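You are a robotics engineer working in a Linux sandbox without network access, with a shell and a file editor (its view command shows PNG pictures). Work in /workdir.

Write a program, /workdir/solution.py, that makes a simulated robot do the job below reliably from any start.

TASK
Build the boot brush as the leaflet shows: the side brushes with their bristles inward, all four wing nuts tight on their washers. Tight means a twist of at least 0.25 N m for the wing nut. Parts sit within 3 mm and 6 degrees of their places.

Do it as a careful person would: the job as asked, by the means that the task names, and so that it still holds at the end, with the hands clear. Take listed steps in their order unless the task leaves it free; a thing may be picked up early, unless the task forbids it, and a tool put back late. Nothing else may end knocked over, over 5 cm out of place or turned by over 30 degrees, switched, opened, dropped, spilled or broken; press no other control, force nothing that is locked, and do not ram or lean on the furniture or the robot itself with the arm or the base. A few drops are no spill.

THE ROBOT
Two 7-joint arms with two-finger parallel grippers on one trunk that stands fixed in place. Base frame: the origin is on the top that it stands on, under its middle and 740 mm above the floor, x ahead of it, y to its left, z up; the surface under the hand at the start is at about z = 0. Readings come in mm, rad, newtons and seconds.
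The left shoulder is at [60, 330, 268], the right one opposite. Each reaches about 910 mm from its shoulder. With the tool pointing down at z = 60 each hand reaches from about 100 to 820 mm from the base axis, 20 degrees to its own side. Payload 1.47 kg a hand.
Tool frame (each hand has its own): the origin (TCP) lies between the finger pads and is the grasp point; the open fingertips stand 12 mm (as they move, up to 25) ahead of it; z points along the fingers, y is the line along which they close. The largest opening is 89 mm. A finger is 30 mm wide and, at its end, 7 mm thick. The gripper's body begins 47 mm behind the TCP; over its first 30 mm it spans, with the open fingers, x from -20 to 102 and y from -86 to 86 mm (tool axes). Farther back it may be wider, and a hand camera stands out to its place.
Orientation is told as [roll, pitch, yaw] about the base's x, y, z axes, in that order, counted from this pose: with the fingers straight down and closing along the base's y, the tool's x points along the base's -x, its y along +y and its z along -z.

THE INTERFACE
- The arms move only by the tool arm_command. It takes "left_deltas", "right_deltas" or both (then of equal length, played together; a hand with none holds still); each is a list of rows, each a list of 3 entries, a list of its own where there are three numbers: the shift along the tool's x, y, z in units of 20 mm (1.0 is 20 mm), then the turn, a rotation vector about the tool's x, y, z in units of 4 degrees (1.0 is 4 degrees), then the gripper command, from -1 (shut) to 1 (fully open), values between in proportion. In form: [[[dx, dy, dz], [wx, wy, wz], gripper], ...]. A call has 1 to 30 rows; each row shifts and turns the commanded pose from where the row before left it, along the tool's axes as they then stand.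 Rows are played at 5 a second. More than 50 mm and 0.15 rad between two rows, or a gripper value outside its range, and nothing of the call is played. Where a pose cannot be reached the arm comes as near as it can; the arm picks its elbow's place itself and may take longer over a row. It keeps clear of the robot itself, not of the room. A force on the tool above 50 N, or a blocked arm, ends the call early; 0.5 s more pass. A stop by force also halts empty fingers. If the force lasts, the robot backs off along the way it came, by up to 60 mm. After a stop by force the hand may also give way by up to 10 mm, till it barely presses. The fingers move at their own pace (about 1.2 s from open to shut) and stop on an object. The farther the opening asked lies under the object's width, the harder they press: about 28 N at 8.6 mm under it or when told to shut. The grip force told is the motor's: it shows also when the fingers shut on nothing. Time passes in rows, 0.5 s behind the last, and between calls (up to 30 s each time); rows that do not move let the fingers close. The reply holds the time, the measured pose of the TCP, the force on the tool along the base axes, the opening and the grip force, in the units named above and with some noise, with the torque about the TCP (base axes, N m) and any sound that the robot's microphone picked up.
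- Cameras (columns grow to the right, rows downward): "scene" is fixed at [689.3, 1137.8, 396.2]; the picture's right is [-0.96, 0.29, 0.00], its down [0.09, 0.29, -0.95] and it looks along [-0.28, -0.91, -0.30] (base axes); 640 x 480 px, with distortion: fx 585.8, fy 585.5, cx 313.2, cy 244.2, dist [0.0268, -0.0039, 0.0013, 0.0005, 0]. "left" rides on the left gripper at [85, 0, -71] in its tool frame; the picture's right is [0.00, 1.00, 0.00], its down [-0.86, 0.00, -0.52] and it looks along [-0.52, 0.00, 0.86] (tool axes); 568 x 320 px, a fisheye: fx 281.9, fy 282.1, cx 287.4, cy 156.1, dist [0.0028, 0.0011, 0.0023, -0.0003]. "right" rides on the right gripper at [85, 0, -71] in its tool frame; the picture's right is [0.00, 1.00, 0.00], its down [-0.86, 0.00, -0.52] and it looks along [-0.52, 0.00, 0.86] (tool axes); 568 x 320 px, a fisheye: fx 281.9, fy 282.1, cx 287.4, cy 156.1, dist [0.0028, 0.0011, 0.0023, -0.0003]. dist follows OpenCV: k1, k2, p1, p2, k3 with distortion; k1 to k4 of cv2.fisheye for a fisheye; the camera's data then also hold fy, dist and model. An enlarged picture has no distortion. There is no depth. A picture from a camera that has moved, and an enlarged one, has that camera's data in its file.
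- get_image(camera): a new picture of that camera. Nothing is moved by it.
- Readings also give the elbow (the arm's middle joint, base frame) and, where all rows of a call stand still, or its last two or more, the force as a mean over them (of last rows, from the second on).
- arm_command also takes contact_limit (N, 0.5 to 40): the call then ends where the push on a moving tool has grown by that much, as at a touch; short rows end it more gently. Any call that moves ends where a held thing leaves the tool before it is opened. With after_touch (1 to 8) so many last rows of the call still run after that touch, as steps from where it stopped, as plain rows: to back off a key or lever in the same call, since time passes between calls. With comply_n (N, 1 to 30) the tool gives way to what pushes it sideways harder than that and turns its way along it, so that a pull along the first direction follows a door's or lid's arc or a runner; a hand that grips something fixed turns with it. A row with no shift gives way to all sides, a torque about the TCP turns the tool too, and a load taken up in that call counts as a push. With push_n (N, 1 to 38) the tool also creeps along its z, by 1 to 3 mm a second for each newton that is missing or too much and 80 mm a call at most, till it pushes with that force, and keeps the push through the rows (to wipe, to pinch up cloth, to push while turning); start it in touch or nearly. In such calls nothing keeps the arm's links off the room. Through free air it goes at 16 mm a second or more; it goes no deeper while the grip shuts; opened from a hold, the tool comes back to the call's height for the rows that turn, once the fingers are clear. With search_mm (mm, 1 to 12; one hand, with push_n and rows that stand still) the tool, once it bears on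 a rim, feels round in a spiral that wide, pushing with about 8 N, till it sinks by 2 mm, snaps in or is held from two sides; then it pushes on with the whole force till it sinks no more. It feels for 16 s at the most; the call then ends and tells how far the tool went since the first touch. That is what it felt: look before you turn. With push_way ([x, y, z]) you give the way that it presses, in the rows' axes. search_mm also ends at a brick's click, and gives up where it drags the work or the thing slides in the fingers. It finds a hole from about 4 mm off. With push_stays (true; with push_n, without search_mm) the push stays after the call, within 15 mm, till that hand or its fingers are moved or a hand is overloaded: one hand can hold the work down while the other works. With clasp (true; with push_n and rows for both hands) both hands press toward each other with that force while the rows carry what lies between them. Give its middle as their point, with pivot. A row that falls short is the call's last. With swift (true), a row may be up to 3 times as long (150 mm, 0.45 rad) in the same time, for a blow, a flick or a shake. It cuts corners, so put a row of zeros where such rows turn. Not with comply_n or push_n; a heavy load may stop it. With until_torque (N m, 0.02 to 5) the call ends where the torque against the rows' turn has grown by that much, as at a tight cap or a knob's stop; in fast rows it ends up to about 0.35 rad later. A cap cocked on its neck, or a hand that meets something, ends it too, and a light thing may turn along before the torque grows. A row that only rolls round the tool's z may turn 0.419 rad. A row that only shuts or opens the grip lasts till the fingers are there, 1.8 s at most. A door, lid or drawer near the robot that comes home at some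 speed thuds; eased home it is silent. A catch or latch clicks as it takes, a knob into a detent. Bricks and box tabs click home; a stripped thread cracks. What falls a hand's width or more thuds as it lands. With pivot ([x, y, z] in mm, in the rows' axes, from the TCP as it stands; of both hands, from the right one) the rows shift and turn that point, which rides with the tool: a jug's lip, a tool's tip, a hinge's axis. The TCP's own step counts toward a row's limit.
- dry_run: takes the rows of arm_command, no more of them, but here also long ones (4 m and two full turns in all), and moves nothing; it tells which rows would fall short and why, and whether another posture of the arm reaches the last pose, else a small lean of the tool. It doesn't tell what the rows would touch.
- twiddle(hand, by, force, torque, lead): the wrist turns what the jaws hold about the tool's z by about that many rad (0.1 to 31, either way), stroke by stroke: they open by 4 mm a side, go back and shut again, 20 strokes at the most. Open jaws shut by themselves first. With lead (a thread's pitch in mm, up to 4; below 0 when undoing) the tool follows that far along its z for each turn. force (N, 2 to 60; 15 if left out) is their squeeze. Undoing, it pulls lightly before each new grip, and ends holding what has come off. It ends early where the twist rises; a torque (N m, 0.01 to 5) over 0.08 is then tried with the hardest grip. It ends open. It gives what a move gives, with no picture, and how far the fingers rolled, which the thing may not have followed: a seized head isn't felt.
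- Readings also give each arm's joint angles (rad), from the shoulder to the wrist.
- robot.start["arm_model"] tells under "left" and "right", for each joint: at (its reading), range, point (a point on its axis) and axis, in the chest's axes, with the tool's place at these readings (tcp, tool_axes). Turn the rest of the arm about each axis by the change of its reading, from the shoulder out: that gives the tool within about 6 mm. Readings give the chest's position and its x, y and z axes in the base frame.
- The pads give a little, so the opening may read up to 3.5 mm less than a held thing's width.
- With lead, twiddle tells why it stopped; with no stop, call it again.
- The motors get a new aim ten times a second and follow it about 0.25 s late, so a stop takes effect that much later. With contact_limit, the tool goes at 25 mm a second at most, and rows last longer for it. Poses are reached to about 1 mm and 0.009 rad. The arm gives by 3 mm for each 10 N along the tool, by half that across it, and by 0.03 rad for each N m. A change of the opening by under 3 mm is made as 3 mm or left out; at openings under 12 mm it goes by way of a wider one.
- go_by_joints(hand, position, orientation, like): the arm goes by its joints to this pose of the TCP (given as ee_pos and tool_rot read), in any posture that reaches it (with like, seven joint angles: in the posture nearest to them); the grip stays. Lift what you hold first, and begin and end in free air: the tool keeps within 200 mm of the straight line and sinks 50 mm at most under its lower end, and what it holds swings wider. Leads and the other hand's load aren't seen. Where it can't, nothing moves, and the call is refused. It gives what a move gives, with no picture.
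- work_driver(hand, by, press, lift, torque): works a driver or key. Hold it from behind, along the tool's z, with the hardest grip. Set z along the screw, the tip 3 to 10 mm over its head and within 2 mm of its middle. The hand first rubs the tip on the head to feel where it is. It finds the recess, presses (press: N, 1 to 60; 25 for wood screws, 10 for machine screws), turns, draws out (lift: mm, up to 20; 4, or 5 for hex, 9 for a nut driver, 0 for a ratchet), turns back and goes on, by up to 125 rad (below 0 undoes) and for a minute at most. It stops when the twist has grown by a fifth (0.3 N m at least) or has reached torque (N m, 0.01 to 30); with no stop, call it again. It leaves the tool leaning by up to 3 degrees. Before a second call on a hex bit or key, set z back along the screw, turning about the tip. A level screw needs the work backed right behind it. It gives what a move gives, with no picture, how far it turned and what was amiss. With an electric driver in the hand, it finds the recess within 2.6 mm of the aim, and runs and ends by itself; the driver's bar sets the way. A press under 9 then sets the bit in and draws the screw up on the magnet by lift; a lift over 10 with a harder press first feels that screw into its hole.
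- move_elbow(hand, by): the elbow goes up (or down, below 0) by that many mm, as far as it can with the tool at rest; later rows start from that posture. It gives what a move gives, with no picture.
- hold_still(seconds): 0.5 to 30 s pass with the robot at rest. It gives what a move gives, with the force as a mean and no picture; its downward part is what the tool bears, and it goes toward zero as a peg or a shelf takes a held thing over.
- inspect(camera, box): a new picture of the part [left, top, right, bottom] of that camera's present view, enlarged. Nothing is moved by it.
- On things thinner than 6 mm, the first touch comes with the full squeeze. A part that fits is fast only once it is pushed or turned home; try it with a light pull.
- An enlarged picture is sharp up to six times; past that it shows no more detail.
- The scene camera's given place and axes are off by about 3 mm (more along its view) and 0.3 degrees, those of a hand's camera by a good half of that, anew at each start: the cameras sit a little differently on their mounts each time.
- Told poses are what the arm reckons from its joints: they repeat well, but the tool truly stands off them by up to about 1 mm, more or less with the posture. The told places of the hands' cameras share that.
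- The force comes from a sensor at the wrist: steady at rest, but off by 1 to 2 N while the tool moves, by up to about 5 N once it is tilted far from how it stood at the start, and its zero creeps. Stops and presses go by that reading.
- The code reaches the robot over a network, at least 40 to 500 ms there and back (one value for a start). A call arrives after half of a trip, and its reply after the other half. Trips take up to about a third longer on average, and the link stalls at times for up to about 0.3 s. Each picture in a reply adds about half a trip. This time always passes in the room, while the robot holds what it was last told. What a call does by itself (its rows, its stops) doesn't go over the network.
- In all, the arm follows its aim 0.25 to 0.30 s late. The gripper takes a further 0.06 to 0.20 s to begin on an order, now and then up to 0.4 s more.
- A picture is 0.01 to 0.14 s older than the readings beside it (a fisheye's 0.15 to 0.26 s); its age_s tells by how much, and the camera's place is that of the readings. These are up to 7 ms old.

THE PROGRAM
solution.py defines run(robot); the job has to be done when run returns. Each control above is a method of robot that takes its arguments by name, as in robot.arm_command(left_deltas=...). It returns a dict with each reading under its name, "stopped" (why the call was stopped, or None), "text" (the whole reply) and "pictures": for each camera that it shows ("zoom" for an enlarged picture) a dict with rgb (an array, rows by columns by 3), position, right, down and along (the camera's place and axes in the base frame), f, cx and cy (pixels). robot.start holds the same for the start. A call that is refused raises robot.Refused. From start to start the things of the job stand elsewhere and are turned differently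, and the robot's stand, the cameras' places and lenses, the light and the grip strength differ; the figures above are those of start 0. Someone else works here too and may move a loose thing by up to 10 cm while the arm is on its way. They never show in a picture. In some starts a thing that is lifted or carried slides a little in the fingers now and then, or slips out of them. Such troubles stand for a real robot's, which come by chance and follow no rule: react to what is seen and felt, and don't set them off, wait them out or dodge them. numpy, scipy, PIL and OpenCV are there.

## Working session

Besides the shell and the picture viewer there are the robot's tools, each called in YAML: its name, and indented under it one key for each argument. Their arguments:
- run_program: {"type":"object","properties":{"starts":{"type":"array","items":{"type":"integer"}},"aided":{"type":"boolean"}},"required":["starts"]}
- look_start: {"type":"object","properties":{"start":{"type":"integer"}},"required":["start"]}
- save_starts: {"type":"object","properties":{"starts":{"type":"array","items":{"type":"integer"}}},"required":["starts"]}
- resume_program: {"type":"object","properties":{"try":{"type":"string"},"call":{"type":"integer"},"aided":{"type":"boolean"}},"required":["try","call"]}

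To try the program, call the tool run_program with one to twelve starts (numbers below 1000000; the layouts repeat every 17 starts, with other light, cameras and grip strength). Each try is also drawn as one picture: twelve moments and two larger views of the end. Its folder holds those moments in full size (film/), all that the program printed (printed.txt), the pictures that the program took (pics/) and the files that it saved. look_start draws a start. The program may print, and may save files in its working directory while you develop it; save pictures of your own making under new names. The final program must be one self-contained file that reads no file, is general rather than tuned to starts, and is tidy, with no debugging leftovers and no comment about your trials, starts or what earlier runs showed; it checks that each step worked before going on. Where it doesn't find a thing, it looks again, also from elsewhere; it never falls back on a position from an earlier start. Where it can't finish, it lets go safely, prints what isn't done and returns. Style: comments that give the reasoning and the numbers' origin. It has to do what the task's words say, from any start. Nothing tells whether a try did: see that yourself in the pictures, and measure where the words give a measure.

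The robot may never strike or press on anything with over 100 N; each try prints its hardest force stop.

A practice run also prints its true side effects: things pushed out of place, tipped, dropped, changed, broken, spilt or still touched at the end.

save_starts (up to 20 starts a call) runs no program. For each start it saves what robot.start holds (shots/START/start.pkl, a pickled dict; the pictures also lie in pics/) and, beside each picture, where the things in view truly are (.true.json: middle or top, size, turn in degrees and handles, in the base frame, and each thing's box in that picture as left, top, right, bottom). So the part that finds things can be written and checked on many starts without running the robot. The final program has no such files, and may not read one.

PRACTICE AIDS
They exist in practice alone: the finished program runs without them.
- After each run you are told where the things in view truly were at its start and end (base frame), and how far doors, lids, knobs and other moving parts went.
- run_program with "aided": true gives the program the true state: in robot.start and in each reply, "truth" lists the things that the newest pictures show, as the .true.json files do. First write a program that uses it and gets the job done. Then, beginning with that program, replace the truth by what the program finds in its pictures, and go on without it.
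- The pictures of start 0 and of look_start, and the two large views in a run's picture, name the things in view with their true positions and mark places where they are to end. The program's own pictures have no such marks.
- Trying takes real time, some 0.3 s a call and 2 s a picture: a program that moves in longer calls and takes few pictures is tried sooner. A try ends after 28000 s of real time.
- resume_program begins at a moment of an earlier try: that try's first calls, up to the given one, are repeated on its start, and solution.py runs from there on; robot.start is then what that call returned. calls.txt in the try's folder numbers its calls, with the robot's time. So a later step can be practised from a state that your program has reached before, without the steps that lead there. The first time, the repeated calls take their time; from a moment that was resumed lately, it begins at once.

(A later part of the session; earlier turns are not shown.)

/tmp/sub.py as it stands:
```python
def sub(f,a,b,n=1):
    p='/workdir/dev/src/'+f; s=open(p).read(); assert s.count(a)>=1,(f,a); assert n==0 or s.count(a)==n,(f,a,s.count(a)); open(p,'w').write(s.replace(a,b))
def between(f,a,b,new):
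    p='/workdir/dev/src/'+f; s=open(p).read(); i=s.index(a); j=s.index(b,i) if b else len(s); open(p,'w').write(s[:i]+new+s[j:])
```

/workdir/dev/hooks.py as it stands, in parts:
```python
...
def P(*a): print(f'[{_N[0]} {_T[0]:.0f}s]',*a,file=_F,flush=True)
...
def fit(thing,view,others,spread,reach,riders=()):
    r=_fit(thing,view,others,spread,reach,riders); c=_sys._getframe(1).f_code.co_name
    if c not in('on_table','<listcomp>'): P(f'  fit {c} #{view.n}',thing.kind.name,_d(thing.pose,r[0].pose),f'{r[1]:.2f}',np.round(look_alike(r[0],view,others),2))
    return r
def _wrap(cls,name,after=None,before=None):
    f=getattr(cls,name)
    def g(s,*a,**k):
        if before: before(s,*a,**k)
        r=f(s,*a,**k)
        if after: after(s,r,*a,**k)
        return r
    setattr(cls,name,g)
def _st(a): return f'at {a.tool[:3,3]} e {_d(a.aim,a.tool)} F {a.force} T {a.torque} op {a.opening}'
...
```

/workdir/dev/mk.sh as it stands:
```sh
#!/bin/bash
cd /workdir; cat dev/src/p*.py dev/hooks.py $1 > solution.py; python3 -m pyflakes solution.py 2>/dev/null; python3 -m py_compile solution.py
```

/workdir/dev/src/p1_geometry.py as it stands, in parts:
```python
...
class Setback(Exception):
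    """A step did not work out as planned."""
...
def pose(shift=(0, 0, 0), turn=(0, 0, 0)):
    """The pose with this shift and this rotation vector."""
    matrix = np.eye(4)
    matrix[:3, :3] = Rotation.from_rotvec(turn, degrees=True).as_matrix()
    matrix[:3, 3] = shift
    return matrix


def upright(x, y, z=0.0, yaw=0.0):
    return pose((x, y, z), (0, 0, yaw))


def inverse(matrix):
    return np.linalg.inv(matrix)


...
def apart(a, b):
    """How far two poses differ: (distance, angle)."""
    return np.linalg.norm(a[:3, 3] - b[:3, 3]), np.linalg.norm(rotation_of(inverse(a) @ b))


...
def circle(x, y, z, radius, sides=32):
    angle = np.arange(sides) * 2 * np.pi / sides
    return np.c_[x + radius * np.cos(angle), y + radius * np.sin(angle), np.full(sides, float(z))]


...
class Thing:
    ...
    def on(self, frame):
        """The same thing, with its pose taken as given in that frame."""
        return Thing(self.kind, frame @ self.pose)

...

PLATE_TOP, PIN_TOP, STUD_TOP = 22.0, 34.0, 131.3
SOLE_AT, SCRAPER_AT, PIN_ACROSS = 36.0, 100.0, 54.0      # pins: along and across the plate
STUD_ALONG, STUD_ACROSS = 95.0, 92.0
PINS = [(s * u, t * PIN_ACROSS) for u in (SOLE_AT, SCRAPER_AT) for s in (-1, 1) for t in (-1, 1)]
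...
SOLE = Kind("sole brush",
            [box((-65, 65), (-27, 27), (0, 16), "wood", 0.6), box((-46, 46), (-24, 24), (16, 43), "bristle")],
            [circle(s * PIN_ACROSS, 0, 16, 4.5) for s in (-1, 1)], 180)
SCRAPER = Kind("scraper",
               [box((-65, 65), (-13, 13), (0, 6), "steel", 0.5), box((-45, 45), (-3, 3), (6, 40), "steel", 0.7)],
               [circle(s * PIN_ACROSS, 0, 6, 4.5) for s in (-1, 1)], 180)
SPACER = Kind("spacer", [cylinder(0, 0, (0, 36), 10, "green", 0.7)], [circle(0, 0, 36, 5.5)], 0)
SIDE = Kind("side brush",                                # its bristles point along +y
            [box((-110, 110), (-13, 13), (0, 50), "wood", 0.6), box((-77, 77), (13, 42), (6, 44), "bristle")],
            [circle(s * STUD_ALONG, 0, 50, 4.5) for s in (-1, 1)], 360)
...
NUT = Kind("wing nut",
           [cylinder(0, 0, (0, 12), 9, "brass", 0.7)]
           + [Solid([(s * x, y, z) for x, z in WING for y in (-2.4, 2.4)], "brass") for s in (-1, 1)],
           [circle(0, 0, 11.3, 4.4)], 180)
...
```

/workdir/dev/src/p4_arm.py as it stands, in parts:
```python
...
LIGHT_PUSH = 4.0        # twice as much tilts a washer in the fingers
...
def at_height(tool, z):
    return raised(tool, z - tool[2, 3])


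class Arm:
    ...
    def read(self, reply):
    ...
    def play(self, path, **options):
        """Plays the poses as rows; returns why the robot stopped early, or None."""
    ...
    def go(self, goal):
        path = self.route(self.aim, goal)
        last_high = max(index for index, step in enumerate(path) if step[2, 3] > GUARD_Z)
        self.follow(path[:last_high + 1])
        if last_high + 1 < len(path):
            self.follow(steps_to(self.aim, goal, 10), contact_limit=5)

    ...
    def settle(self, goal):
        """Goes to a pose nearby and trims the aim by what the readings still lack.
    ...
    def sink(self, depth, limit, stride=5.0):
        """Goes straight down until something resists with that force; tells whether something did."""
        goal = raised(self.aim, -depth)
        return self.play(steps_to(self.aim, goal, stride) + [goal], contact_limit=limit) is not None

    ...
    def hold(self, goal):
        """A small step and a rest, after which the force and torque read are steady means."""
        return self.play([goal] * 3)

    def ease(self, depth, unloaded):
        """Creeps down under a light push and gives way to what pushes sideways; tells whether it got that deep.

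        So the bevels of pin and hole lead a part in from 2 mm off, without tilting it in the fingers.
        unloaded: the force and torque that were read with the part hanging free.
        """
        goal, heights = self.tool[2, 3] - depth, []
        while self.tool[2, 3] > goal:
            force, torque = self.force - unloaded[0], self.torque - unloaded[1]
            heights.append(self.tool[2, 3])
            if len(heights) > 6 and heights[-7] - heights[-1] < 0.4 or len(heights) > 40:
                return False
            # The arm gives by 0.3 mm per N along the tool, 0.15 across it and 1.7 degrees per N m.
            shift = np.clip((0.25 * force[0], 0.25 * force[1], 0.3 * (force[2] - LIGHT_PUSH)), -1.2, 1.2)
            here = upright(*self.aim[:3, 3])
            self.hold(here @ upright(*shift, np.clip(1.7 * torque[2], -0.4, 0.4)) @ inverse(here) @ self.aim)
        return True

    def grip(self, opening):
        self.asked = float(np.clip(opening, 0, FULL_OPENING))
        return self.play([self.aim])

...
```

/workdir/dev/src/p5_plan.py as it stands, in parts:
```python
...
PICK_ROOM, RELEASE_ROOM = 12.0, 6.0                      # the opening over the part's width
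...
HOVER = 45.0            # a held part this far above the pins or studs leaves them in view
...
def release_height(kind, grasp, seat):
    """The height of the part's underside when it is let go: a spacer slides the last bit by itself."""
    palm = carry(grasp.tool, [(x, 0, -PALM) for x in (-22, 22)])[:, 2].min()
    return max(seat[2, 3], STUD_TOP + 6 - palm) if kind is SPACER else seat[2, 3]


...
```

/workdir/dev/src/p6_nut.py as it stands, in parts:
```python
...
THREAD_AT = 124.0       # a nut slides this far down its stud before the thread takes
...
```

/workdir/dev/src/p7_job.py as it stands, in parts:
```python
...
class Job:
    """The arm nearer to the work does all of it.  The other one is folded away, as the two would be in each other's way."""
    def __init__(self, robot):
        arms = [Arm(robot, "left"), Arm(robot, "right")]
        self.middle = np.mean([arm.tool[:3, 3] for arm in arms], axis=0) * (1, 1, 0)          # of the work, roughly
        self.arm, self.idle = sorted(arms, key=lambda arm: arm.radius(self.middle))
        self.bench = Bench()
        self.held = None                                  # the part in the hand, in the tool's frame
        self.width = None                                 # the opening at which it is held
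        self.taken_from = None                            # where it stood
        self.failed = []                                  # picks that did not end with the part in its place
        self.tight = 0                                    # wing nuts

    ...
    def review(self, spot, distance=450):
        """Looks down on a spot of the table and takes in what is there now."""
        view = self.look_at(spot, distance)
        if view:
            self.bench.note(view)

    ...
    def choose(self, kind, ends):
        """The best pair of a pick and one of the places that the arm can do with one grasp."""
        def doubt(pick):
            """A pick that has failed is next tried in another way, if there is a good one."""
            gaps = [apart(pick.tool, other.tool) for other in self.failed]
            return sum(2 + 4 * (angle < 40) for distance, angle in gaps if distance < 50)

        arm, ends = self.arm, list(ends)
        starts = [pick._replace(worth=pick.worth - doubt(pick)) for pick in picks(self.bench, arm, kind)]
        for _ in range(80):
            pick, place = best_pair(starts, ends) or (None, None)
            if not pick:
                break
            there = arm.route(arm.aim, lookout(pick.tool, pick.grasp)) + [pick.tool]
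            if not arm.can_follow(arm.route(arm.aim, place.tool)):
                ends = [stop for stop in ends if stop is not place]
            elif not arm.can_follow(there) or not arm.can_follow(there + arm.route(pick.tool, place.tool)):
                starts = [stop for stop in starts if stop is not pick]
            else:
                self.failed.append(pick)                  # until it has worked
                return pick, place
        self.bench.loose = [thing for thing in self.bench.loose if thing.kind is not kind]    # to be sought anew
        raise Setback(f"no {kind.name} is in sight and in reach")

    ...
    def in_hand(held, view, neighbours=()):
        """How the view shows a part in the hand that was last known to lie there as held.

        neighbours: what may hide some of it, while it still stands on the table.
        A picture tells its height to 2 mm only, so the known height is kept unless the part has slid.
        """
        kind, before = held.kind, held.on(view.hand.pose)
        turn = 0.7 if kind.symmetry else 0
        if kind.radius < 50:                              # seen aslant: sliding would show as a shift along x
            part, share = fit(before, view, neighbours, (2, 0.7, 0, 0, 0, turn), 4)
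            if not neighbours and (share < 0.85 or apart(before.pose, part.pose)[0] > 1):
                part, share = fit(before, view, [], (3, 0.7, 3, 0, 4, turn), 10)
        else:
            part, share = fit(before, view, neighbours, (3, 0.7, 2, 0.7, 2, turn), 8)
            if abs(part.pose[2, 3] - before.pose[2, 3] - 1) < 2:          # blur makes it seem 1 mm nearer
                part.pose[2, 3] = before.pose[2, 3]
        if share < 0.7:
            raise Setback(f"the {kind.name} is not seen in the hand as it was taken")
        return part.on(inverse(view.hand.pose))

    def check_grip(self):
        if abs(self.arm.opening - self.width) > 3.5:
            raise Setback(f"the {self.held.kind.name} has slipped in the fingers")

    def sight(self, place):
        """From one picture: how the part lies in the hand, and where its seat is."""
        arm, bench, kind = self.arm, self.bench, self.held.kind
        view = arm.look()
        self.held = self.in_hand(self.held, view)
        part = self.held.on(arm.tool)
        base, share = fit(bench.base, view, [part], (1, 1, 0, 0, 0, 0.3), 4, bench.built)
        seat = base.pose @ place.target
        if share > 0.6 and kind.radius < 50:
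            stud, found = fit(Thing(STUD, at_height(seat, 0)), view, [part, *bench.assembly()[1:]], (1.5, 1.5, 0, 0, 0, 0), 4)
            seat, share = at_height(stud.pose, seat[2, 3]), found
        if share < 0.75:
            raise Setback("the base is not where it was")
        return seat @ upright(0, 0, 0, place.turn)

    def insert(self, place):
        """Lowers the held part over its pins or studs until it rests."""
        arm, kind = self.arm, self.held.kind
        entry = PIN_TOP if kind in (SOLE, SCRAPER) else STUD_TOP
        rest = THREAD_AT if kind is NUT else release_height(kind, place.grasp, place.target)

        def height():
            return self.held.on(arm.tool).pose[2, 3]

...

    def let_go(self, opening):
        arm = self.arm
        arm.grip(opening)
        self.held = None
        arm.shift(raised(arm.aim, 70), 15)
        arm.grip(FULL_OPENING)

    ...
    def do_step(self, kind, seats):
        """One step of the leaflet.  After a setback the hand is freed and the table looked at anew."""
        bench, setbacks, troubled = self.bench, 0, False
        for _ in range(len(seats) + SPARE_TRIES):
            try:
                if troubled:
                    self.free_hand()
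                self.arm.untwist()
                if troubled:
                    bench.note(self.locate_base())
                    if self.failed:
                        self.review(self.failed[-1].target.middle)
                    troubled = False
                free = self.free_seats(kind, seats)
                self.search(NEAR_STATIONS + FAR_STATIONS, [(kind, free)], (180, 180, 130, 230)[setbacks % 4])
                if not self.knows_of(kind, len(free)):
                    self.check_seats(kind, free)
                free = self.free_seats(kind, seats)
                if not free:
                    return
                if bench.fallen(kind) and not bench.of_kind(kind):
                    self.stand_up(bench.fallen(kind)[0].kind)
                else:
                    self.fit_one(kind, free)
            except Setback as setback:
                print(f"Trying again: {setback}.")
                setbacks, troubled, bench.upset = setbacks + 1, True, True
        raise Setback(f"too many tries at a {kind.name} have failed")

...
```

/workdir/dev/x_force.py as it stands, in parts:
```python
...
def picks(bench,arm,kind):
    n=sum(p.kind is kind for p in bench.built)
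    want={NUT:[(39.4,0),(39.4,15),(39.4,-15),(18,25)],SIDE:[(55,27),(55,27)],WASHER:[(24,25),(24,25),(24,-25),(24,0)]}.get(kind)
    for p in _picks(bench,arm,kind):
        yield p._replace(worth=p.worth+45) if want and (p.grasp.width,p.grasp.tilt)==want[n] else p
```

```bash
cd /workdir; show(){ awk -v n=$2 -v k="===== $3" '/=====/{on=0} index($0,k){c++; if(c==n) on=1} on' runs/$1/trace.txt | cut -c1-170; }; for n in 1 2; do show 031_start44 $n scraper | grep -v "hold at" | head -60; done; echo; show 031_start52 2 "side brush" | grep -v "hold at" | head -50
```

```text
[110 194s] ===== scraper pick [574. 449.  43.] wind 122 tilt 12 worth 10.0 g [ 5.17  0.   43.44] 3.1 0 seat [-100.    0.] wind 175 worth 10.0
[115 209s]   sink [58.4  4. ] False at [573.9 448.4  74.3] e [ 0.24 -0.08  0.77] [-0.02 -0.2   0.08] F [-0.1  0.2  0.3] T [-0.02  0.    0.  ] op 18.2
[118 213s]   settled [ 0.14 -0.29 -0.48] [-0.22  0.49 -0.03]
[119 216s]   sink [31.6  4. ] False at [573.7 449.1  43.8] e [ 0.1  -0.64  0.51] [-0.09  0.21  0.08] F [0.  0.6 0.2] T [-0.08  0.01 -0.01] op 18.2
[120 217s]   grip 6.1 [-0.1  0.3 -0.1]
[121 217s]   fit in_hand #20 scraper [-0.13  0.1   0.94] [ 0.01 -0.53  0.01] 1.00 [0.95 1.  ]
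[122 219s]   taken [-3.95  0.1  43.98] at [573.1 448.7 104.2] e [0.05 0.07 0.09] [-0.09  0.21  0.08] F [-0.1  0.4 -1. ] T [-0.07 -0.01 -0.01] op 6.1 J [ 1.77 -0.67 -1.96 
[125 229s]   fit in_hand #21 scraper [-0.02 -0.03  1.74] [-0.    0.44 -0.12] 1.00 [0.97 0.01]
[125 229s]   fit sight #21 base [ 0.   -0.15  0.  ] [ 0.   -0.   -0.06] 0.97 [0.5 1. ]
[128 233s]   settled [ 0.13  0.19 -0.24] [ 0.04 -0.18 -0.17]
[129 234s]   ease from
[135 243s]   ease 7.2 True
[136 245s]   sink [5.6 8. ] False at [319.1 175.6  67.6] e [ 0.1  -0.02  0.04] [ 0.12 -0.13 -0.03] F [ 0.2 -0.1 -0.9] T [-0.06  0.08  0.01] op 6.1
[137 246s]    stop: stopped in row 5 (left hand): the force on the tool changed by as much []
[137 246s]   sink [4.3 3.  0.8] True at [319.1 175.4  66. ] e [0. 0. 0.] [-0.  0. -0.] F [-0.3  0.6 -0.6] T [-0.12 -0.02 -0.03] op 6.1
[141 252s]   fit seen_at #22 base [-0.08 -0.3   0.  ] [ 0.   -0.   -0.02] 0.98 [0.52 0.99]
[141 252s]   fit on_seat #22 scraper [-0.82 -0.49  1.73] [-0.02  0.13 -0.07] 0.99 [1. 0.]
[141 252s]   seen_at scraper [-0.82 -0.49  1.73] [-0.02  0.13 -0.07]
[144 252s] ===== scraper pick [141.  98.  43.] wind 28 tilt 12 worth 8.9 g [ 5.17  0.   43.44] 3.1 0 seat [100.   0.] wind 143 worth 10.0
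[150 272s]   sink [58.4  4. ] False at [142.   99.   74.9] e [0.92 0.36 0.3 ] [ 0.02  0.09 -0.1 ] F [ 0.  -0.3  0.1] T [ 0.03 -0.01 -0.01] op 17.9
[153 276s]   settled [-0.34 -0.52  0.23] [-0.06  0.15  0.29]
[154 278s]   sink [31.6  4. ] False at [142.4  97.9  42.9] e [1.04 0.25 0.77] [-0.06  0.21  0.26] F [ 0.2 -0.2  0.4] T [0.01 0.02 0.  ] op 17.9
[155 280s]   grip 6.1 [ 0.  -0.2  0.2]
[156 280s]   fit in_hand #24 scraper [0.3  0.14 0.9 ] [ 0.   -1.09 -0.15] 1.00 [0.93 0.98]
[157 282s]   taken [-4.08  0.14 43.  ] at [142.8  97.9 103.3] e [0.84 0.52 0.32] [0.09 0.04 0.1 ] F [-0.1  0.  -1. ] T [ 0.   -0.02  0.  ] op 6.1 J [ 1.98 -0.62 -0.87  2.
[161 296s]   fit in_hand #25 scraper [0.11 0.   0.06] [ 0.01 -0.03  0.07] 1.00 [0.99 0.01]
[161 296s]   fit sight #25 base [-0.29 -0.    0.  ] [ 0.    0.   -0.04] 0.95 [0.5 1. ]
[164 300s]   settled [-0.19 -0.36  0.16] [-0.08  0.   -0.18]
[165 302s]   ease from
[171 310s]   ease 6.7 True
[172 312s]   sink [5.5 8. ] False at [436.4 337.4  67.7] e [-0.65 -0.5  -0.01] [-0.06 -0.22 -0.13] F [-0.1  0.3  1.8] T [ 0.09  0.05 -0.02] op 6.1
[173 313s]    stop: stopped in row 3 (left hand): the force on the tool changed by as much []
[173 313s]   sink [5.4 3.  0.8] True at [436.3 337.2  67.5] e [-0. -0. -0.] [-0.  0. -0.] F [ 0.1  0.2 -0.7] T [-0.02  0.02 -0.01] op 6.1
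[175 315s]   fit in_hand #26 scraper [ 0.24 -0.01 -0.03] [ 0.03 -0.33  0.07] 1.00 [0.99 0.01]
[175 315s]   fit sight #26 base [-0.18  0.12  0.  ] [ 0.   -0.   -0.08] 1.00 [0.5 1. ]
[179 321s]   settled [ 0.06  0.39 -0.12] [-0.22  0.36 -0.17]
[180 322s]   ease from
[186 331s]   ease 7.1 True
[187 332s]   sink [5.2 8. ] False at [436.3 337.5  67.5] e [-0.16 -0.49 -0.04] [0.   0.42 0.36] F [-0.2  0.4  0.6] T [0.03 0.06 0.  ] op 6.1
[188 333s]    stop: stopped in row 2 (left hand): the force on the tool changed by as much []
[188 333s]   sink [5.2 3.  0.8] True at [436.5 337.5  67.3] e [ 0. -0. -0.] [ 0. -0.  0.] F [-0.2  0.4  1.1] T [0.03 0.09 0.  ] op 6.1
[190 336s]   fit in_hand #27 scraper [0.11 0.02 0.01] [ 0.04 -0.31  0.01] 1.00 [0.99 0.01]
[190 336s]   fit sight #27 base [-0.21  0.09  0.  ] [ 0. -0. -0.] 1.00 [0.49 1.  ]
[192 339s]   settled [ 0.09 -0.23 -0.45] [ 0.03 -0.06  0.04]
[193 340s]   ease from
[200 350s]   ease 7.3 False
[202 352s]   fit in_hand #28 scraper [0.   0.03 1.47] [ 0.02  0.69 -0.01] 1.00 [1.   0.01]
[202 352s]   fit sight #28 base [-0.1  -0.16  0.  ] [ 0.    0.   -0.13] 0.97 [0.5 1. ]
[204 356s]   settled [-0.26  0.52 -0.04] [ 0.07 -0.06  0.04]
[205 357s]   ease from
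[213 368s]   ease 6.9 False
[215 370s]   fit in_hand #29 scraper [0.02 0.01 1.32] [0.03 0.23 0.  ] 1.00 [0.99 0.01]
[215 370s]   fit sight #29 base [-0.27 -0.04  0.  ] [ 0.    0.   -0.11] 0.97 [0.49 1.  ]
[219 376s]   settled [-0.67  0.56  0.08] [0.1  0.18 0.06]
[220 378s]   ease from
[229 390s]   ease 6.9 False
[231 392s]   fit in_hand #30 scraper [-0.06 -0.05  1.31] [ 0.03  0.18 -0.03] 1.00 [1.   0.01]
[231 392s]   fit sight #30 base [-0.12 -0.01  0.  ] [ 0.   -0.   -0.07] 1.00 [0.49 1.  ]
[234 397s]   settled [ 0.2   0.24 -0.31] [ 0.   -0.04  0.11]
[235 398s]   ease from
[244 411s]   ease 7.2 True
[245 412s]   sink [5. 8.] False at [437.3 336.8  69.1] e [-1.03  0.72  0.12] [ 0.08 -0.27 -0.16] F [-0.5  0.1 -0.3] T [0.   0.02 0.02] op 6.1
[246 414s]    stop: stopped in row 5 (left hand): the force on the tool changed by as much []
[246 414s]   sink [4.8 3.  0.8] True at [437.4 337.   67.4] e [-0. -0.  0.] [-0.  0. -0.] F [-0.4  0.   0.4] T [-0.07 -0.01  0.02] op 6.1
[250 420s]   fit seen_at #31 base [ 0.08 -0.1   0.  ] [ 0.   -0.   -0.08] 1.00 [0.51 1.  ]
[250 420s]   fit on_seat #31 scraper [-0.62 -0.47  1.47] [-0.    0.03 -0.1 ] 1.00 [1. 0.]
[250 420s]   seen_at scraper [-0.62 -0.47  1.47] [-0.    0.03 -0.1 ]

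[353 593s] ===== side brush pick [723. 341.  37.] wind 231 tilt -0 worth 10.0 g [25.   14.5  37.16] 1.5 0 seat [  0. -92.] wind 243 worth 10.0
[356 606s]   note #50 [('wing nut', 687, 492, 0.5), ('wing nut', 704, 439, 0.57)]
[358 613s]   sink [42.2  4. ] False at [722.8 341.4  85.4] e [-0.02 -0.09 -0.4 ] [0.34 0.17 0.13] F [0.2 0.3 0.5] T [-0.05  0.03  0.04] op 66.8
[361 617s]   settled [ 0.29  0.3  -0.7 ] [-0.11 -0.23  0.13]
[362 620s]   sink [47.8  4. ] False at [723.4 341.8  37.2] e [ 0.83  0.12 -0.11] [ 0.31  0.13 -0.2 ] F [0.2 0.3 0.6] T [-0.05  0.04  0.04] op 66.8
[363 622s]   grip 55.2 [0.2 0.3 0.6]
[364 622s]   fit in_hand #51 side brush [-0.36 -0.51  1.98] [-0.74  0.31 -0.29] 1.00 [0.94 0.99]
[365 624s]   taken [-26.24  15.02  37.26] at [722.5 341.5  97. ] e [ 0.04 -0.4   0.09] [ 0.08 -0.04 -0.14] F [ 0.1  0.7 -1.7] T [-0.06 -0.01  0.04] op 55.2 J [ 0.19  0.83
[367 629s]   fit in_hand #52 side brush [ 0.84  0.56 -0.14] [ 0.6  -2.45  0.04] 1.00 [0.97 0.49]
[367 629s]   fit sight #52 base [-1.04  0.95  0.  ] [-0.    0.   -0.11] 0.99 [0.69 0.88]
[371 634s]   settled [ 0.21 -0.07  0.13] [ 0.27 -0.15  0.41]
[372 635s]   ease from
[379 645s]   ease 6.9 True
[380 649s]   sink [66.5  8. ] False at [480.2 193.7  97.3] e [ 0.48  0.1  -0.77] [ 0.12  0.08 -0.16] F [ 0.3  0.2 -0.5] T [-0.1   0.04  0.06] op 55.2
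[381 650s]    stop: stopped in row 5 (left hand): the force on the tool changed by as much []
[381 650s]   sink [5.6 3.  0.8] True at [480.1 193.7  97. ] e [-0. -0.  0.] [0. 0. 0.] F [ 0.5  1.1 -0.7] T [-0.19  0.02  0.05] op 55.2
[383 654s]   fit in_hand #53 side brush [-0.01  0.02 -0.16] [-0.05  0.02 -0.03] 0.99 [0.97 0.42]
[383 654s]   fit sight #53 base [-0.75  0.5   0.  ] [-0.   -0.   -0.08] 1.00 [0.64 0.83]
[387 659s]   settled [ 0.59 -0.12 -0.06] [-0.09 -0.29 -0.16]
[388 661s]   ease from
[394 669s]   ease 7.2 True
[395 671s]    stop: stopped in row 7 (left hand): the force on the tool changed by as much []
[395 671s]   sink [67.1  8. ] True at [481.4 194.2 139.8] e [ 0. -0.  0.] [ 0. -0. -0.] F [ 1.   0.  -1.6] T [ 0.1  -0.19  0.14] op 54.8
[395 671s]   ease from
[398 675s]   ease 3 True
[399 678s]   sink [39.8  8. ] False at [480.9 194.7  97.3] e [-0.79 -0.3  -0.6 ] [ 0.11  0.8  -0.13] F [-0.9 -0.3  1.1] T [ 0.07 -0.22  0.02] op 55.2
[400 679s]    stop: stopped in row 4 (left hand): the force on the tool changed by as much []
[400 679s]   sink [5.4 3.  0.8] True at [481.2 194.8  96.9] e [ 0.  0. -0.] [-0.  0.  0.] F [-0.1  0.2 -0.4] T [ 0.03 -0.13  0.04] op 54.8
[402 682s]   fit in_hand #54 side brush [-0.17 -0.07  0.08] [-0.14  0.5   0.02] 0.99 [0.97 0.43]
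[402 682s]   fit sight #54 base [-1.11  0.56  0.  ] [-0.  -0.  -0.1] 1.00 [0.64 0.82]
[406 688s]   settled [0.66 0.26 0.31] [-0.1   0.13  0.21]
[407 689s]   ease from
[414 699s]   ease 6.7 False
[416 701s]   fit in_hand #55 side brush [-0.05 -0.1   1.83] [0.   0.13 0.07] 1.00 [0.97 0.46]
[416 701s]   fit sight #55 base [-1.02  0.74  0.  ] [-0.   -0.   -0.14] 0.99 [0.67 0.86]
[420 706s]   settled [-0.02  0.07  0.01] [ 0.07 -0.    0.1 ]
[421 707s]   ease from
[430 720s]   ease 7.0 False
[432 722s]   fit in_hand #56 side brush [-0.02 -0.08  1.6 ] [-0.01  0.1   0.06] 0.99 [0.97 0.44]
[432 722s]   fit sight #56 base [-0.92  0.45 -0.  ] [-0.   -0.   -0.13] 0.99 [0.64 0.83]
[435 726s]   settled [ 0.37  0.26 -0.03] [-0.05 -0.05  0.05]
[436 727s]   ease from
[442 736s]   ease 7.1 True
[443 740s]   sink [67.  8.] False at [479.8 194.   99.4] e [-0.61  0.5   0.11] [-0.26 -0.03  0.09] F [3.2 0.  0.1] T [-0.04  0.02 -0.11] op 54.8
[444 741s]    stop: stopped in row 4 (left hand): the force on the tool changed by as much []
[444 741s]   sink [5.6 3.  0.8] True at [479.8 193.6  97.2] e [-0. -0.  0.] [ 0. -0. -0.] F [ 1.9 -0.1 -1.5] T [-0.11  0.02 -0.07] op 54.8
[448 746s]   fit seen_at #57 base [-0.88  0.45  0.  ] [ 0.    0.   -0.11] 1.00 [0.52 0.24]
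[448 746s]   fit on_seat #57 side brush [0.2  0.65 1.07] [ 0.24 -0.24  0.17] 0.88 [0.95 0.6 ]
[448 746s]   seen_at side brush [0.2  0.65 1.07] [ 0.24 -0.24  0.17]
```

```bash
cd /workdir; cp -r dev/src dev/src_v4; python3 - <<'E'
exec(open('/tmp/sub.py').read())
between('p4_arm.py','    def ease(self, depth, unloaded):','    def grip(self, opening):','''    def wiggle(self, radius):
        """Rubs the held part once round a small circle, under the push that it has."""
        ring = [upright(*point) @ self.aim for point in circle(0, 0, 0, radius, 10)]
        self.play(ring + [ring[0], self.aim], contact_limit=8)
        self.hold(self.aim)

    def ease(self, depth, unloaded):
        """Creeps down under a light push and gives way to what pushes sideways; tells whether it got that deep.

        So the bevels of pin and hole lead a part in from 2 mm off, without tilting it in the fingers.
        Where it stands on a flat edge, nothing leads it, and it is wiggled.
        unloaded: the force and torque that were read with the part hanging free.
        """
        goal, heights, radii = self.tool[2, 3] - depth, [], [1.2, 1.7, 2.2]
        for _ in range(50):
            heights.append(self.tool[2, 3])
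            if heights[-1] <= goal:
                return True
            if len(heights) > 4 and heights[-5] - heights[-1] < 0.4:
                if not radii:
                    break
                self.wiggle(radii.pop(0))
                heights = heights[-1:]
            force, torque = self.force - unloaded[0], self.torque - unloaded[1]
            # The arm gives by 0.3 mm per N along the tool, 0.15 across it and 1.7 degrees per N m.
            shift = np.clip((0.25 * force[0], 0.25 * force[1], 0.3 * (force[2] - LIGHT_PUSH)), -1.2, 1.2)
            here = upright(*self.aim[:3, 3])
            self.hold(here @ upright(*shift, np.clip(1.7 * torque[2], -0.4, 0.4)) @ inverse(here) @ self.aim)
        return False

''')
sub('p1_geometry.py','''PLATE_TOP, PIN_TOP, STUD_TOP = 22.0, 34.0, 131.3
''','''PLATE_TOP, PIN_TOP, STUD_TOP = 22.0, 34.0, 131.3
STUD_LEDGE = 108.0                                       # measured by touch: a narrow hole catches on a stud here
''')
between('p7_job.py','    def insert(self, place):','    def let_go(self, opening):','''    def held_height(self):
        """The height of the held part's underside."""
        return self.held.on(self.arm.tool).pose[2, 3]

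    def lower(self, edges, rest):
        """Lowers the held part to the height rest, creeping past the edges on its way; tells whether it got there."""
        arm = self.arm
        arm.hold(arm.aim)
        unloaded = arm.force, arm.torque
        for edge in edges:
            if self.held_height() > edge + 6:
                arm.sink(self.held_height() - edge - 3, 8)
            if not arm.ease(self.held_height() - edge + 4, unloaded):
                return False
        for _ in range(5):
            caught = arm.sink(self.held_height() - rest - 3, 8) and self.held_height() > rest + 6
            if not caught or not arm.ease(3, unloaded):
                break
        arm.sink(min(self.held_height() - rest, 5) + (0 if self.held.kind is SPACER else 2.5), 3, 0.8)
        return self.held_height() < rest + min((edges[0] - rest) / 2, 6)

    def lift_off(self, z):
        """Draws the held part off again.  If it has wedged, it rights itself while the fingers are open."""
        for _ in range(3):
            if not self.arm.sink(self.held_height() - z, 10, 2):
                return
            self.arm.grip(self.width + RELEASE_ROOM)
            self.arm.grip(0)
            self.check_grip()
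        self.let_go(self.width + RELEASE_ROOM)
        raise Setback("a part is stuck on its way down")

    def insert(self, place):
        """Puts the held part over its pins or studs.  If it does not go on where it is seen to fit, places beside that are tried."""
        arm, kind = self.arm, self.held.kind
        entry = PIN_TOP if kind in (SOLE, SCRAPER) else STUD_TOP
        rest = THREAD_AT if kind is NUT else release_height(kind, place.grasp, place.target)

        def holding_at(seat, z):
            return at_height(seat, z) @ inverse(self.held.pose)

        self.check_grip()
        arm.go(holding_at(self.bench.base.pose @ place.target @ upright(0, 0, 0, place.turn), entry + HOVER))
        for miss in ((0, 0), (0, 0), (2.5, 0), (-2.5, 0), (0, 2), (0, -2)):
            self.check_grip()
            seat = self.sight(place) @ upright(*miss)
            arm.shift(holding_at(seat, entry + 12))
            arm.settle(holding_at(seat, entry + 3))
            if self.lower((entry, STUD_LEDGE) if kind is SIDE else (entry,), rest):
                return
            if abs(self.held_height() - entry) < 6:       # it stood on top, which tells its true height in the hand
                self.held.pose = inverse(arm.tool) @ at_height(self.held.on(arm.tool).pose, entry)
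            self.lift_off(entry + HOVER)
        raise Setback(f"the {kind.name} does not go onto its seat")

''')
sub('p7_job.py','''            seat, share = at_height(stud.pose, seat[2, 3]), found
''','''            if found > 0.75:                              # unless the part hides it
                seat, share = at_height(stud.pose, seat[2, 3]), found
''')
sub('p7_job.py','''            if not neighbours and (share < 0.85 or apart(before.pose, part.pose)[0] > 1):
                part, share = fit(before, view, [], (3, 0.7, 3, 0, 4, turn), 10)
''','''            shifted = apart(before.pose, part.pose)[0] > 1
            if not neighbours and (shifted or share < 0.85):
                slid, found = fit(before, view, [], (3, 0.7, 3, 0, 4, turn), 10)
                if shifted or found > share + 0.1:
                    part, share = slid, found
''')
sub('p7_job.py','''        if share < 0.7:
            raise Setback(f"the {kind.name} is not seen''','''        if share < 0.55:                                  # a background of its own colour swallows up to 0.4 of its edges
            raise Setback(f"the {kind.name} is not seen''')
sub('p7_job.py','''        def doubt(pick):
            """A pick that has failed is next tried in another way, if there is a good one."""
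            gaps = [apart(pick.tool, other.tool) for other in self.failed]
            return sum(2 + 4 * (angle < 40) for distance, angle in gaps if distance < 50)

        arm, ends = self.arm, list(ends)
        starts = [pick._replace(worth=pick.worth - doubt(pick)) for pick in picks(self.bench, arm, kind)]
''','''        def doubted(stop):
            """What has failed is next tried in another way, if there is a good one."""
            gaps = [apart(stop.tool, other.tool) for pair in self.failed for other in pair]
            return stop._replace(worth=stop.worth - sum(2 + 4 * (angle < 40) for distance, angle in gaps if distance < 50))

        arm = self.arm
        starts, ends = list(map(doubted, picks(self.bench, arm, kind))), list(map(doubted, ends))
''')
sub('p7_job.py','self.failed.append(pick)                  # until it has worked','self.failed.append((pick, place))         # until it has worked')
sub('p7_job.py','# picks that did not end with the part in its place','# pairs of pick and place that did not work')
sub('p7_job.py','self.review(self.failed[-1].target.middle)','self.review(self.failed[-1][0].target.middle)')
sub('p7_job.py','''        bench, setbacks, troubled = self.bench, 0, False
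''','''        bench, setbacks, troubled = self.bench, 0, False
        self.failed = []
''')
E
cat >> dev/hooks.py <<'E'
_wrap(Arm,'wiggle',lambda s,r,a:P('  WIGGLE',a,_st(s)))
E
cat > dev/x_repeat.py <<'E'
# insert every side brush 8 times, other parts twice with a random aiming error; stop after the side brushes unless FULL
_insert=Job.insert; _sight=Job.sight; _rng=np.random.default_rng(); ERR=[0.]
def sight(s,place):
    r=_sight(s,place); a=_rng.uniform(0,6.28); e=ERR[0]; ERR[0]=0.
    return r@upright(e*np.cos(a),e*np.sin(a))
Job.sight=sight
def insert(s,place):
    k=s.held.kind
    for e in {SIDE:[0,0,0,0,1,1.5,2.5],SPACER:[]}.get(k,[2.5]):
        ERR[0]=e; P('REPEAT',e); _insert(s,place); s.lift_off((PIN_TOP if k in(SOLE,SCRAPER) else STUD_TOP)+HOVER)
    P('REPEAT',0); _insert(s,place)
Job.insert=insert
STEPS=STEPS[:4]
E
dev/mk.sh dev/x_repeat.py
```

```text
(no output)
```

run_program:
  starts: [55,63,44,52,59]

```text
start 55: the program ran to its end; ended at 1601 s after 941 calls; force stops 0; side effects: none; picture: runs/035_start55/film.png
truly, at the start (base frame, mm): boot brush base middle [383.0, 227.0, 66.0], turned -134.0 degrees; sole brush middle [471.0, 430.0, 22.0], turned -114.0 degrees; mud scraper middle [568.0, 449.0, 20.0], turned -134.0 degrees; side brush middle [731.0, 261.0, 25.0], turned 19.0 degrees; sole brush middle [238.0, 114.0, 22.0], turned -136.0 degrees; mud scraper middle [186.0, 64.0, 20.0], turned -132.0 degrees; side brush middle [357.0, -43.0, 25.0], turned 39.0 degrees; green spacer middle [592.0, 271.0, 18.0], turned -159.0 degrees; thick washer middle [575.0, 580.0, 4.0], turned -113.0 degrees; green spacer middle [648.0, 389.0, 18.0], turned -152.0 degrees; thick washer middle [645.0, 515.0,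 4.0], turned -160.0 degrees; green spacer middle [313.0, 47.0, 18.0], turned -132.0 degrees; thick washer middle [137.0, 219.0, 4.0], turned -129.0 degrees; green spacer middle [257.0, -6.0, 18.0], turned -135.0 degrees; thick washer middle [92.0, 64.0, 4.0], turned -107.0 degrees; wing nut middle [654.0, 462.0, 11.0], turned -120.0 degrees
truly, at the end (base frame, mm): boot brush base middle [383.0, 227.0, 66.0], turned -134.0 degrees; sole brush middle [408.0, 253.0, 44.0], turned 46.0 degrees; mud scraper middle [314.0, 155.0, 42.0], turned -134.0 degrees; side brush middle [438.0, 173.0, 83.0], turned 46.0 degrees; sole brush middle [357.0, 201.0, 44.0], turned -134.0 degrees; mud scraper middle [453.0, 298.0, 42.0], turned -134.0 degrees; side brush middle [328.0, 281.0, 83.0], turned -134.0 degrees; green spacer middle [384.0, 360.0, 40.0], turned -110.0 degrees; thick washer middle [575.0, 580.0, 4.0], turned -113.0 degrees; green spacer middle [515.0, 231.0, 40.0], turned 169.0 degrees; thick washer middle [645.0, 515.0, 4.0], turned -160.0 degrees; green spacer middle [383.0, 95.0, 40.0], turned -123.0 degrees; thick washer middle [137.0, 219.0, 4.0], turned -129.0 degrees; green spacer middle [251.0, 223.0, 40.0], turned -125.0 degrees; thick washer middle [92.0, 64.0, 4.0], turned -107.0 degrees; wing nut middle [654.0, 462.0, 11.0], turned -120.0 degrees
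Trying again: the sole brush is not seen in the hand as it was taken.
Not done: 4 x wing nut to tighten.

start 63: the program ran to its end; ended at 1791 s after 1010 calls; force stops 0; side effects: none; picture: runs/035_start63/film.png
truly, at the start (base frame, mm): boot brush base middle [395.0, 249.0, 66.0], turned -139.0 degrees; sole brush middle [507.0, 423.0, 22.0], turned -130.0 degrees; mud scraper middle [586.0, 449.0, 20.0], turned -136.0 degrees; side brush middle [690.0, 314.0, 25.0], turned 45.0 degrees; sole brush middle [194.0, 167.0, 22.0], turned -139.0 degrees; mud scraper middle [184.0, 62.0, 20.0], turned -137.0 degrees; side brush middle [372.0, -86.0, 25.0], turned 72.0 degrees; green spacer middle [595.0, 202.0, 18.0], turned -101.0 degrees; thick washer middle [494.0, 554.0, 4.0], turned -116.0 degrees; green spacer middle [607.0, 341.0, 18.0], turned -115.0 degrees; thick washer middle [625.0, 509.0, 4.0], turned -146.0 degrees; green spacer middle [284.0, 73.0, 18.0], turned -162.0 degrees; thick washer middle [70.0, 165.0, 4.0], turned -105.0 degrees; green spacer middle [319.0, 42.0, 18.0], turned -107.0 degrees; thick washer middle [102.0, 20.0, 4.0], turned -138.0 degrees; wing nut middle [691.0, 467.0, 11.0], turned -145.0 degrees
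truly, at the end (base frame, mm): boot brush base middle [395.0, 249.0, 66.0], turned -139.0 degrees; sole brush middle [368.0, 225.0, 44.0], turned -139.0 degrees; mud scraper middle [320.0, 183.0, 42.0], turned -139.0 degrees; side brush middle [446.0, 191.0, 83.0], turned 41.0 degrees; sole brush middle [423.0, 273.0, 44.0], turned -139.0 degrees; mud scraper middle [471.0, 314.0, 42.0], turned -139.0 degrees; side brush middle [345.0, 308.0, 83.0], turned -139.0 degrees; green spacer middle [527.0, 241.0, 40.0], turned 176.0 degrees; thick washer middle [494.0, 554.0, 4.0], turned -116.0 degrees; green spacer middle [406.0, 381.0, 40.0], turned -63.0 degrees; thick washer middle [625.0, 509.0, 4.0], turned -146.0 degrees; green spacer middle [263.0, 256.0, 40.0], turned -166.0 degrees; thick washer middle [70.0, 165.0, 4.0], turned -105.0 degrees; green spacer middle [384.0, 117.0, 40.0], turned -121.0 degrees; thick washer middle [102.0, 20.0, 4.0], turned -138.0 degrees; wing nut middle [691.0, 467.0, 11.0], turned -145.0 degrees
Not done: 4 x wing nut to tighten.

start 44: the program ran to its end; ended at 1868 s after 1021 calls; force stops 0; side effects: none; picture: runs/035_start44/film.png
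truly, at the start (base frame, mm): boot brush base middle [382.0, 253.0, 66.0], turned -126.0 degrees; sole brush middle [526.0, 401.0, 22.0], turned -130.0 degrees; mud scraper middle [578.0, 445.0, 20.0], turned -135.0 degrees; side brush middle [743.0, 303.0, 25.0], turned 57.0 degrees; sole brush middle [241.0, 117.0, 22.0], turned -137.0 degrees; mud scraper middle [139.0, 102.0, 20.0], turned -133.0 degrees; side brush middle [322.0, -53.0, 25.0], turned 45.0 degrees; green spacer middle [617.0, 313.0, 18.0], turned -126.0 degrees; thick washer middle [482.0, 549.0, 4.0], turned -142.0 degrees; green spacer middle [627.0, 219.0, 18.0], turned -127.0 degrees; thick washer middle [582.0, 535.0, 4.0], turned -112.0 degrees; green spacer middle [335.0, 41.0, 18.0], turned -120.0 degrees; thick washer middle [35.0, 149.0, 4.0], turned -97.0 degrees; green spacer middle [307.0, 9.0, 18.0], turned -136.0 degrees; thick washer middle [236.0, 34.0, 4.0], turned -126.0 degrees; wing nut middle [716.0, 385.0, 11.0], turned -145.0 degrees
truly, at the end (base frame, mm): boot brush base middle [382.0, 253.0, 66.0], turned -126.0 degrees; sole brush middle [403.0, 282.0, 44.0], turned -126.0 degrees; mud scraper middle [323.0, 172.0, 42.0], turned -126.0 degrees; side brush middle [445.0, 208.0, 83.0], turned 54.0 degrees; sole brush middle [360.0, 224.0, 44.0], turned -126.0 degrees; mud scraper middle [441.0, 334.0, 42.0], turned 54.0 degrees; side brush middle [319.0, 298.0, 83.0], turned -126.0 degrees; green spacer middle [400.0, 122.0, 40.0], turned -165.0 degrees; thick washer middle [482.0, 549.0, 4.0], turned -142.0 degrees; green spacer middle [512.0, 276.0, 40.0], turned -144.0 degrees; thick washer middle [582.0, 535.0, 4.0], turned -112.0 degrees; green spacer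 middle [363.0, 384.0, 40.0], turned 21.0 degrees; thick washer middle [35.0, 149.0, 4.0], turned -97.0 degrees; green spacer middle [252.0, 231.0, 40.0], turned -142.0 degrees; thick washer middle [236.0, 34.0, 4.0], turned -126.0 degrees; wing nut middle [716.0, 385.0, 11.0], turned -145.0 degrees
Not done: 4 x wing nut to tighten.

start 52: the program ran to its end; ended at 1971 s after 1111 calls; force stops 0; side effects: none; picture: runs/035_start52/film.png
truly, at the start (base frame, mm): boot brush base middle [407.0, 230.0, 66.0], turned -135.0 degrees; sole brush middle [471.0, 441.0, 22.0], turned -131.0 degrees; mud scraper middle [558.0, 473.0, 20.0], turned -133.0 degrees; side brush middle [706.0, 322.0, 25.0], turned 51.0 degrees; sole brush middle [247.0, 106.0, 22.0], turned -131.0 degrees; mud scraper middle [189.0, 68.0, 20.0], turned -139.0 degrees; side brush middle [303.0, -79.0, 25.0], turned 48.0 degrees; green spacer middle [606.0, 211.0, 18.0], turned -127.0 degrees; thick washer middle [589.0, 574.0, 4.0], turned -113.0 degrees; green spacer middle [533.0, 343.0, 18.0], turned -123.0 degrees; thick washer middle [609.0, 502.0, 4.0], turned -117.0 degrees; green spacer middle [313.0, 34.0, 18.0], turned -146.0 degrees; thick washer middle [99.0, 114.0, 4.0], turned -155.0 degrees; green spacer middle [248.0, -17.0, 18.0], turned -131.0 degrees; thick washer middle [130.0, 58.0, 4.0], turned -146.0 degrees; wing nut middle [685.0, 491.0, 11.0], turned -153.0 degrees
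truly, at the end (base frame, mm): boot brush base middle [407.0, 230.0, 66.0], turned -135.0 degrees; sole brush middle [381.0, 204.0, 44.0], turned -135.0 degrees; mud scraper middle [336.0, 159.0, 42.0], turned -135.0 degrees; side brush middle [462.0, 176.0, 83.0], turned 45.0 degrees; sole brush middle [432.0, 255.0, 44.0], turned -135.0 degrees; mud scraper middle [478.0, 300.0, 42.0], turned -135.0 degrees; side brush middle [352.0, 285.0, 83.0], turned -135.0 degrees; green spacer middle [274.0, 228.0, 40.0], turned 175.0 degrees; thick washer middle [589.0, 574.0, 4.0], turned -113.0 degrees; green spacer middle [404.0, 97.0, 40.0], turned -98.0 degrees; thick washer middle [609.0, 502.0, 4.0], turned -117.0 degrees; green spacer middle [539.0, 232.0, 40.0], turned -146.0 degrees; thick washer middle [99.0, 114.0, 4.0], turned -155.0 degrees; green spacer middle [409.0, 362.0, 40.0], turned -28.0 degrees; thick washer middle [130.0, 58.0, 4.0], turned -146.0 degrees; wing nut middle [685.0, 491.0, 11.0], turned -153.0 degrees
Trying again: the fingers did not close on the spacer.
Not done: 4 x wing nut to tighten.

start 59: the program ran to its end; ended at 1886 s after 1116 calls; force stops 0; side effects: none; picture: runs/035_start59/film.png
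truly, at the start (base frame, mm): boot brush base middle [390.0, 255.0, 66.0], turned -131.0 degrees; sole brush middle [502.0, 422.0, 22.0], turned -128.0 degrees; mud scraper middle [569.0, 463.0, 20.0], turned -141.0 degrees; side brush middle [690.0, 314.0, 25.0], turned 45.0 degrees; sole brush middle [237.0, 117.0, 22.0], turned -143.0 degrees; mud scraper middle [185.0, 51.0, 20.0], turned -136.0 degrees; side brush middle [301.0, -63.0, 25.0], turned 45.0 degrees; green spacer middle [570.0, 352.0, 18.0], turned -134.0 degrees; thick washer middle [598.0, 570.0, 4.0], turned -166.0 degrees; green spacer middle [644.0, 371.0, 18.0], turned -158.0 degrees; thick washer middle [608.0, 330.0, 4.0], turned -112.0 degrees; green spacer middle [309.0, 50.0, 18.0], turned -128.0 degrees; thick washer middle [143.0, 184.0, 4.0], turned -115.0 degrees; green spacer middle [283.0, 7.0, 18.0], turned -135.0 degrees; thick washer middle [70.0, 79.0, 4.0], turned -160.0 degrees; wing nut middle [683.0, 497.0, 11.0], turned -115.0 degrees
truly, at the end (base frame, mm): boot brush base middle [386.0, 258.0, 66.0], turned -131.0 degrees; sole brush middle [363.0, 231.0, 44.0], turned -131.0 degrees; mud scraper middle [321.0, 182.0, 42.0], turned -131.0 degrees; side brush middle [328.0, 308.0, 83.0], turned -131.0 degrees; sole brush middle [410.0, 285.0, 44.0], turned -131.0 degrees; mud scraper middle [452.0, 333.0, 42.0], turned -131.0 degrees; side brush middle [445.0, 207.0, 83.0], turned 49.0 degrees; green spacer middle [394.0, 126.0, 40.0], turned 168.0 degrees; thick washer middle [598.0, 570.0, 4.0], turned -166.0 degrees; green spacer middle [255.0, 246.0, 40.0], turned 160.0 degrees; thick washer middle [608.0, 330.0, 4.0], turned -112.0 degrees; green spacer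 middle [518.0, 269.0, 40.0], turned -82.0 degrees; thick washer middle [143.0, 184.0, 4.0], turned -115.0 degrees; green spacer middle [379.0, 390.0, 40.0], turned -24.0 degrees; thick washer middle [70.0, 79.0, 4.0], turned -160.0 degrees; wing nut middle [683.0, 497.0, 11.0], turned -115.0 degrees
Trying again: the left arm fell short of its aim.
Trying again: the left arm fell short of its aim.
Not done: 4 x wing nut to tighten.
```

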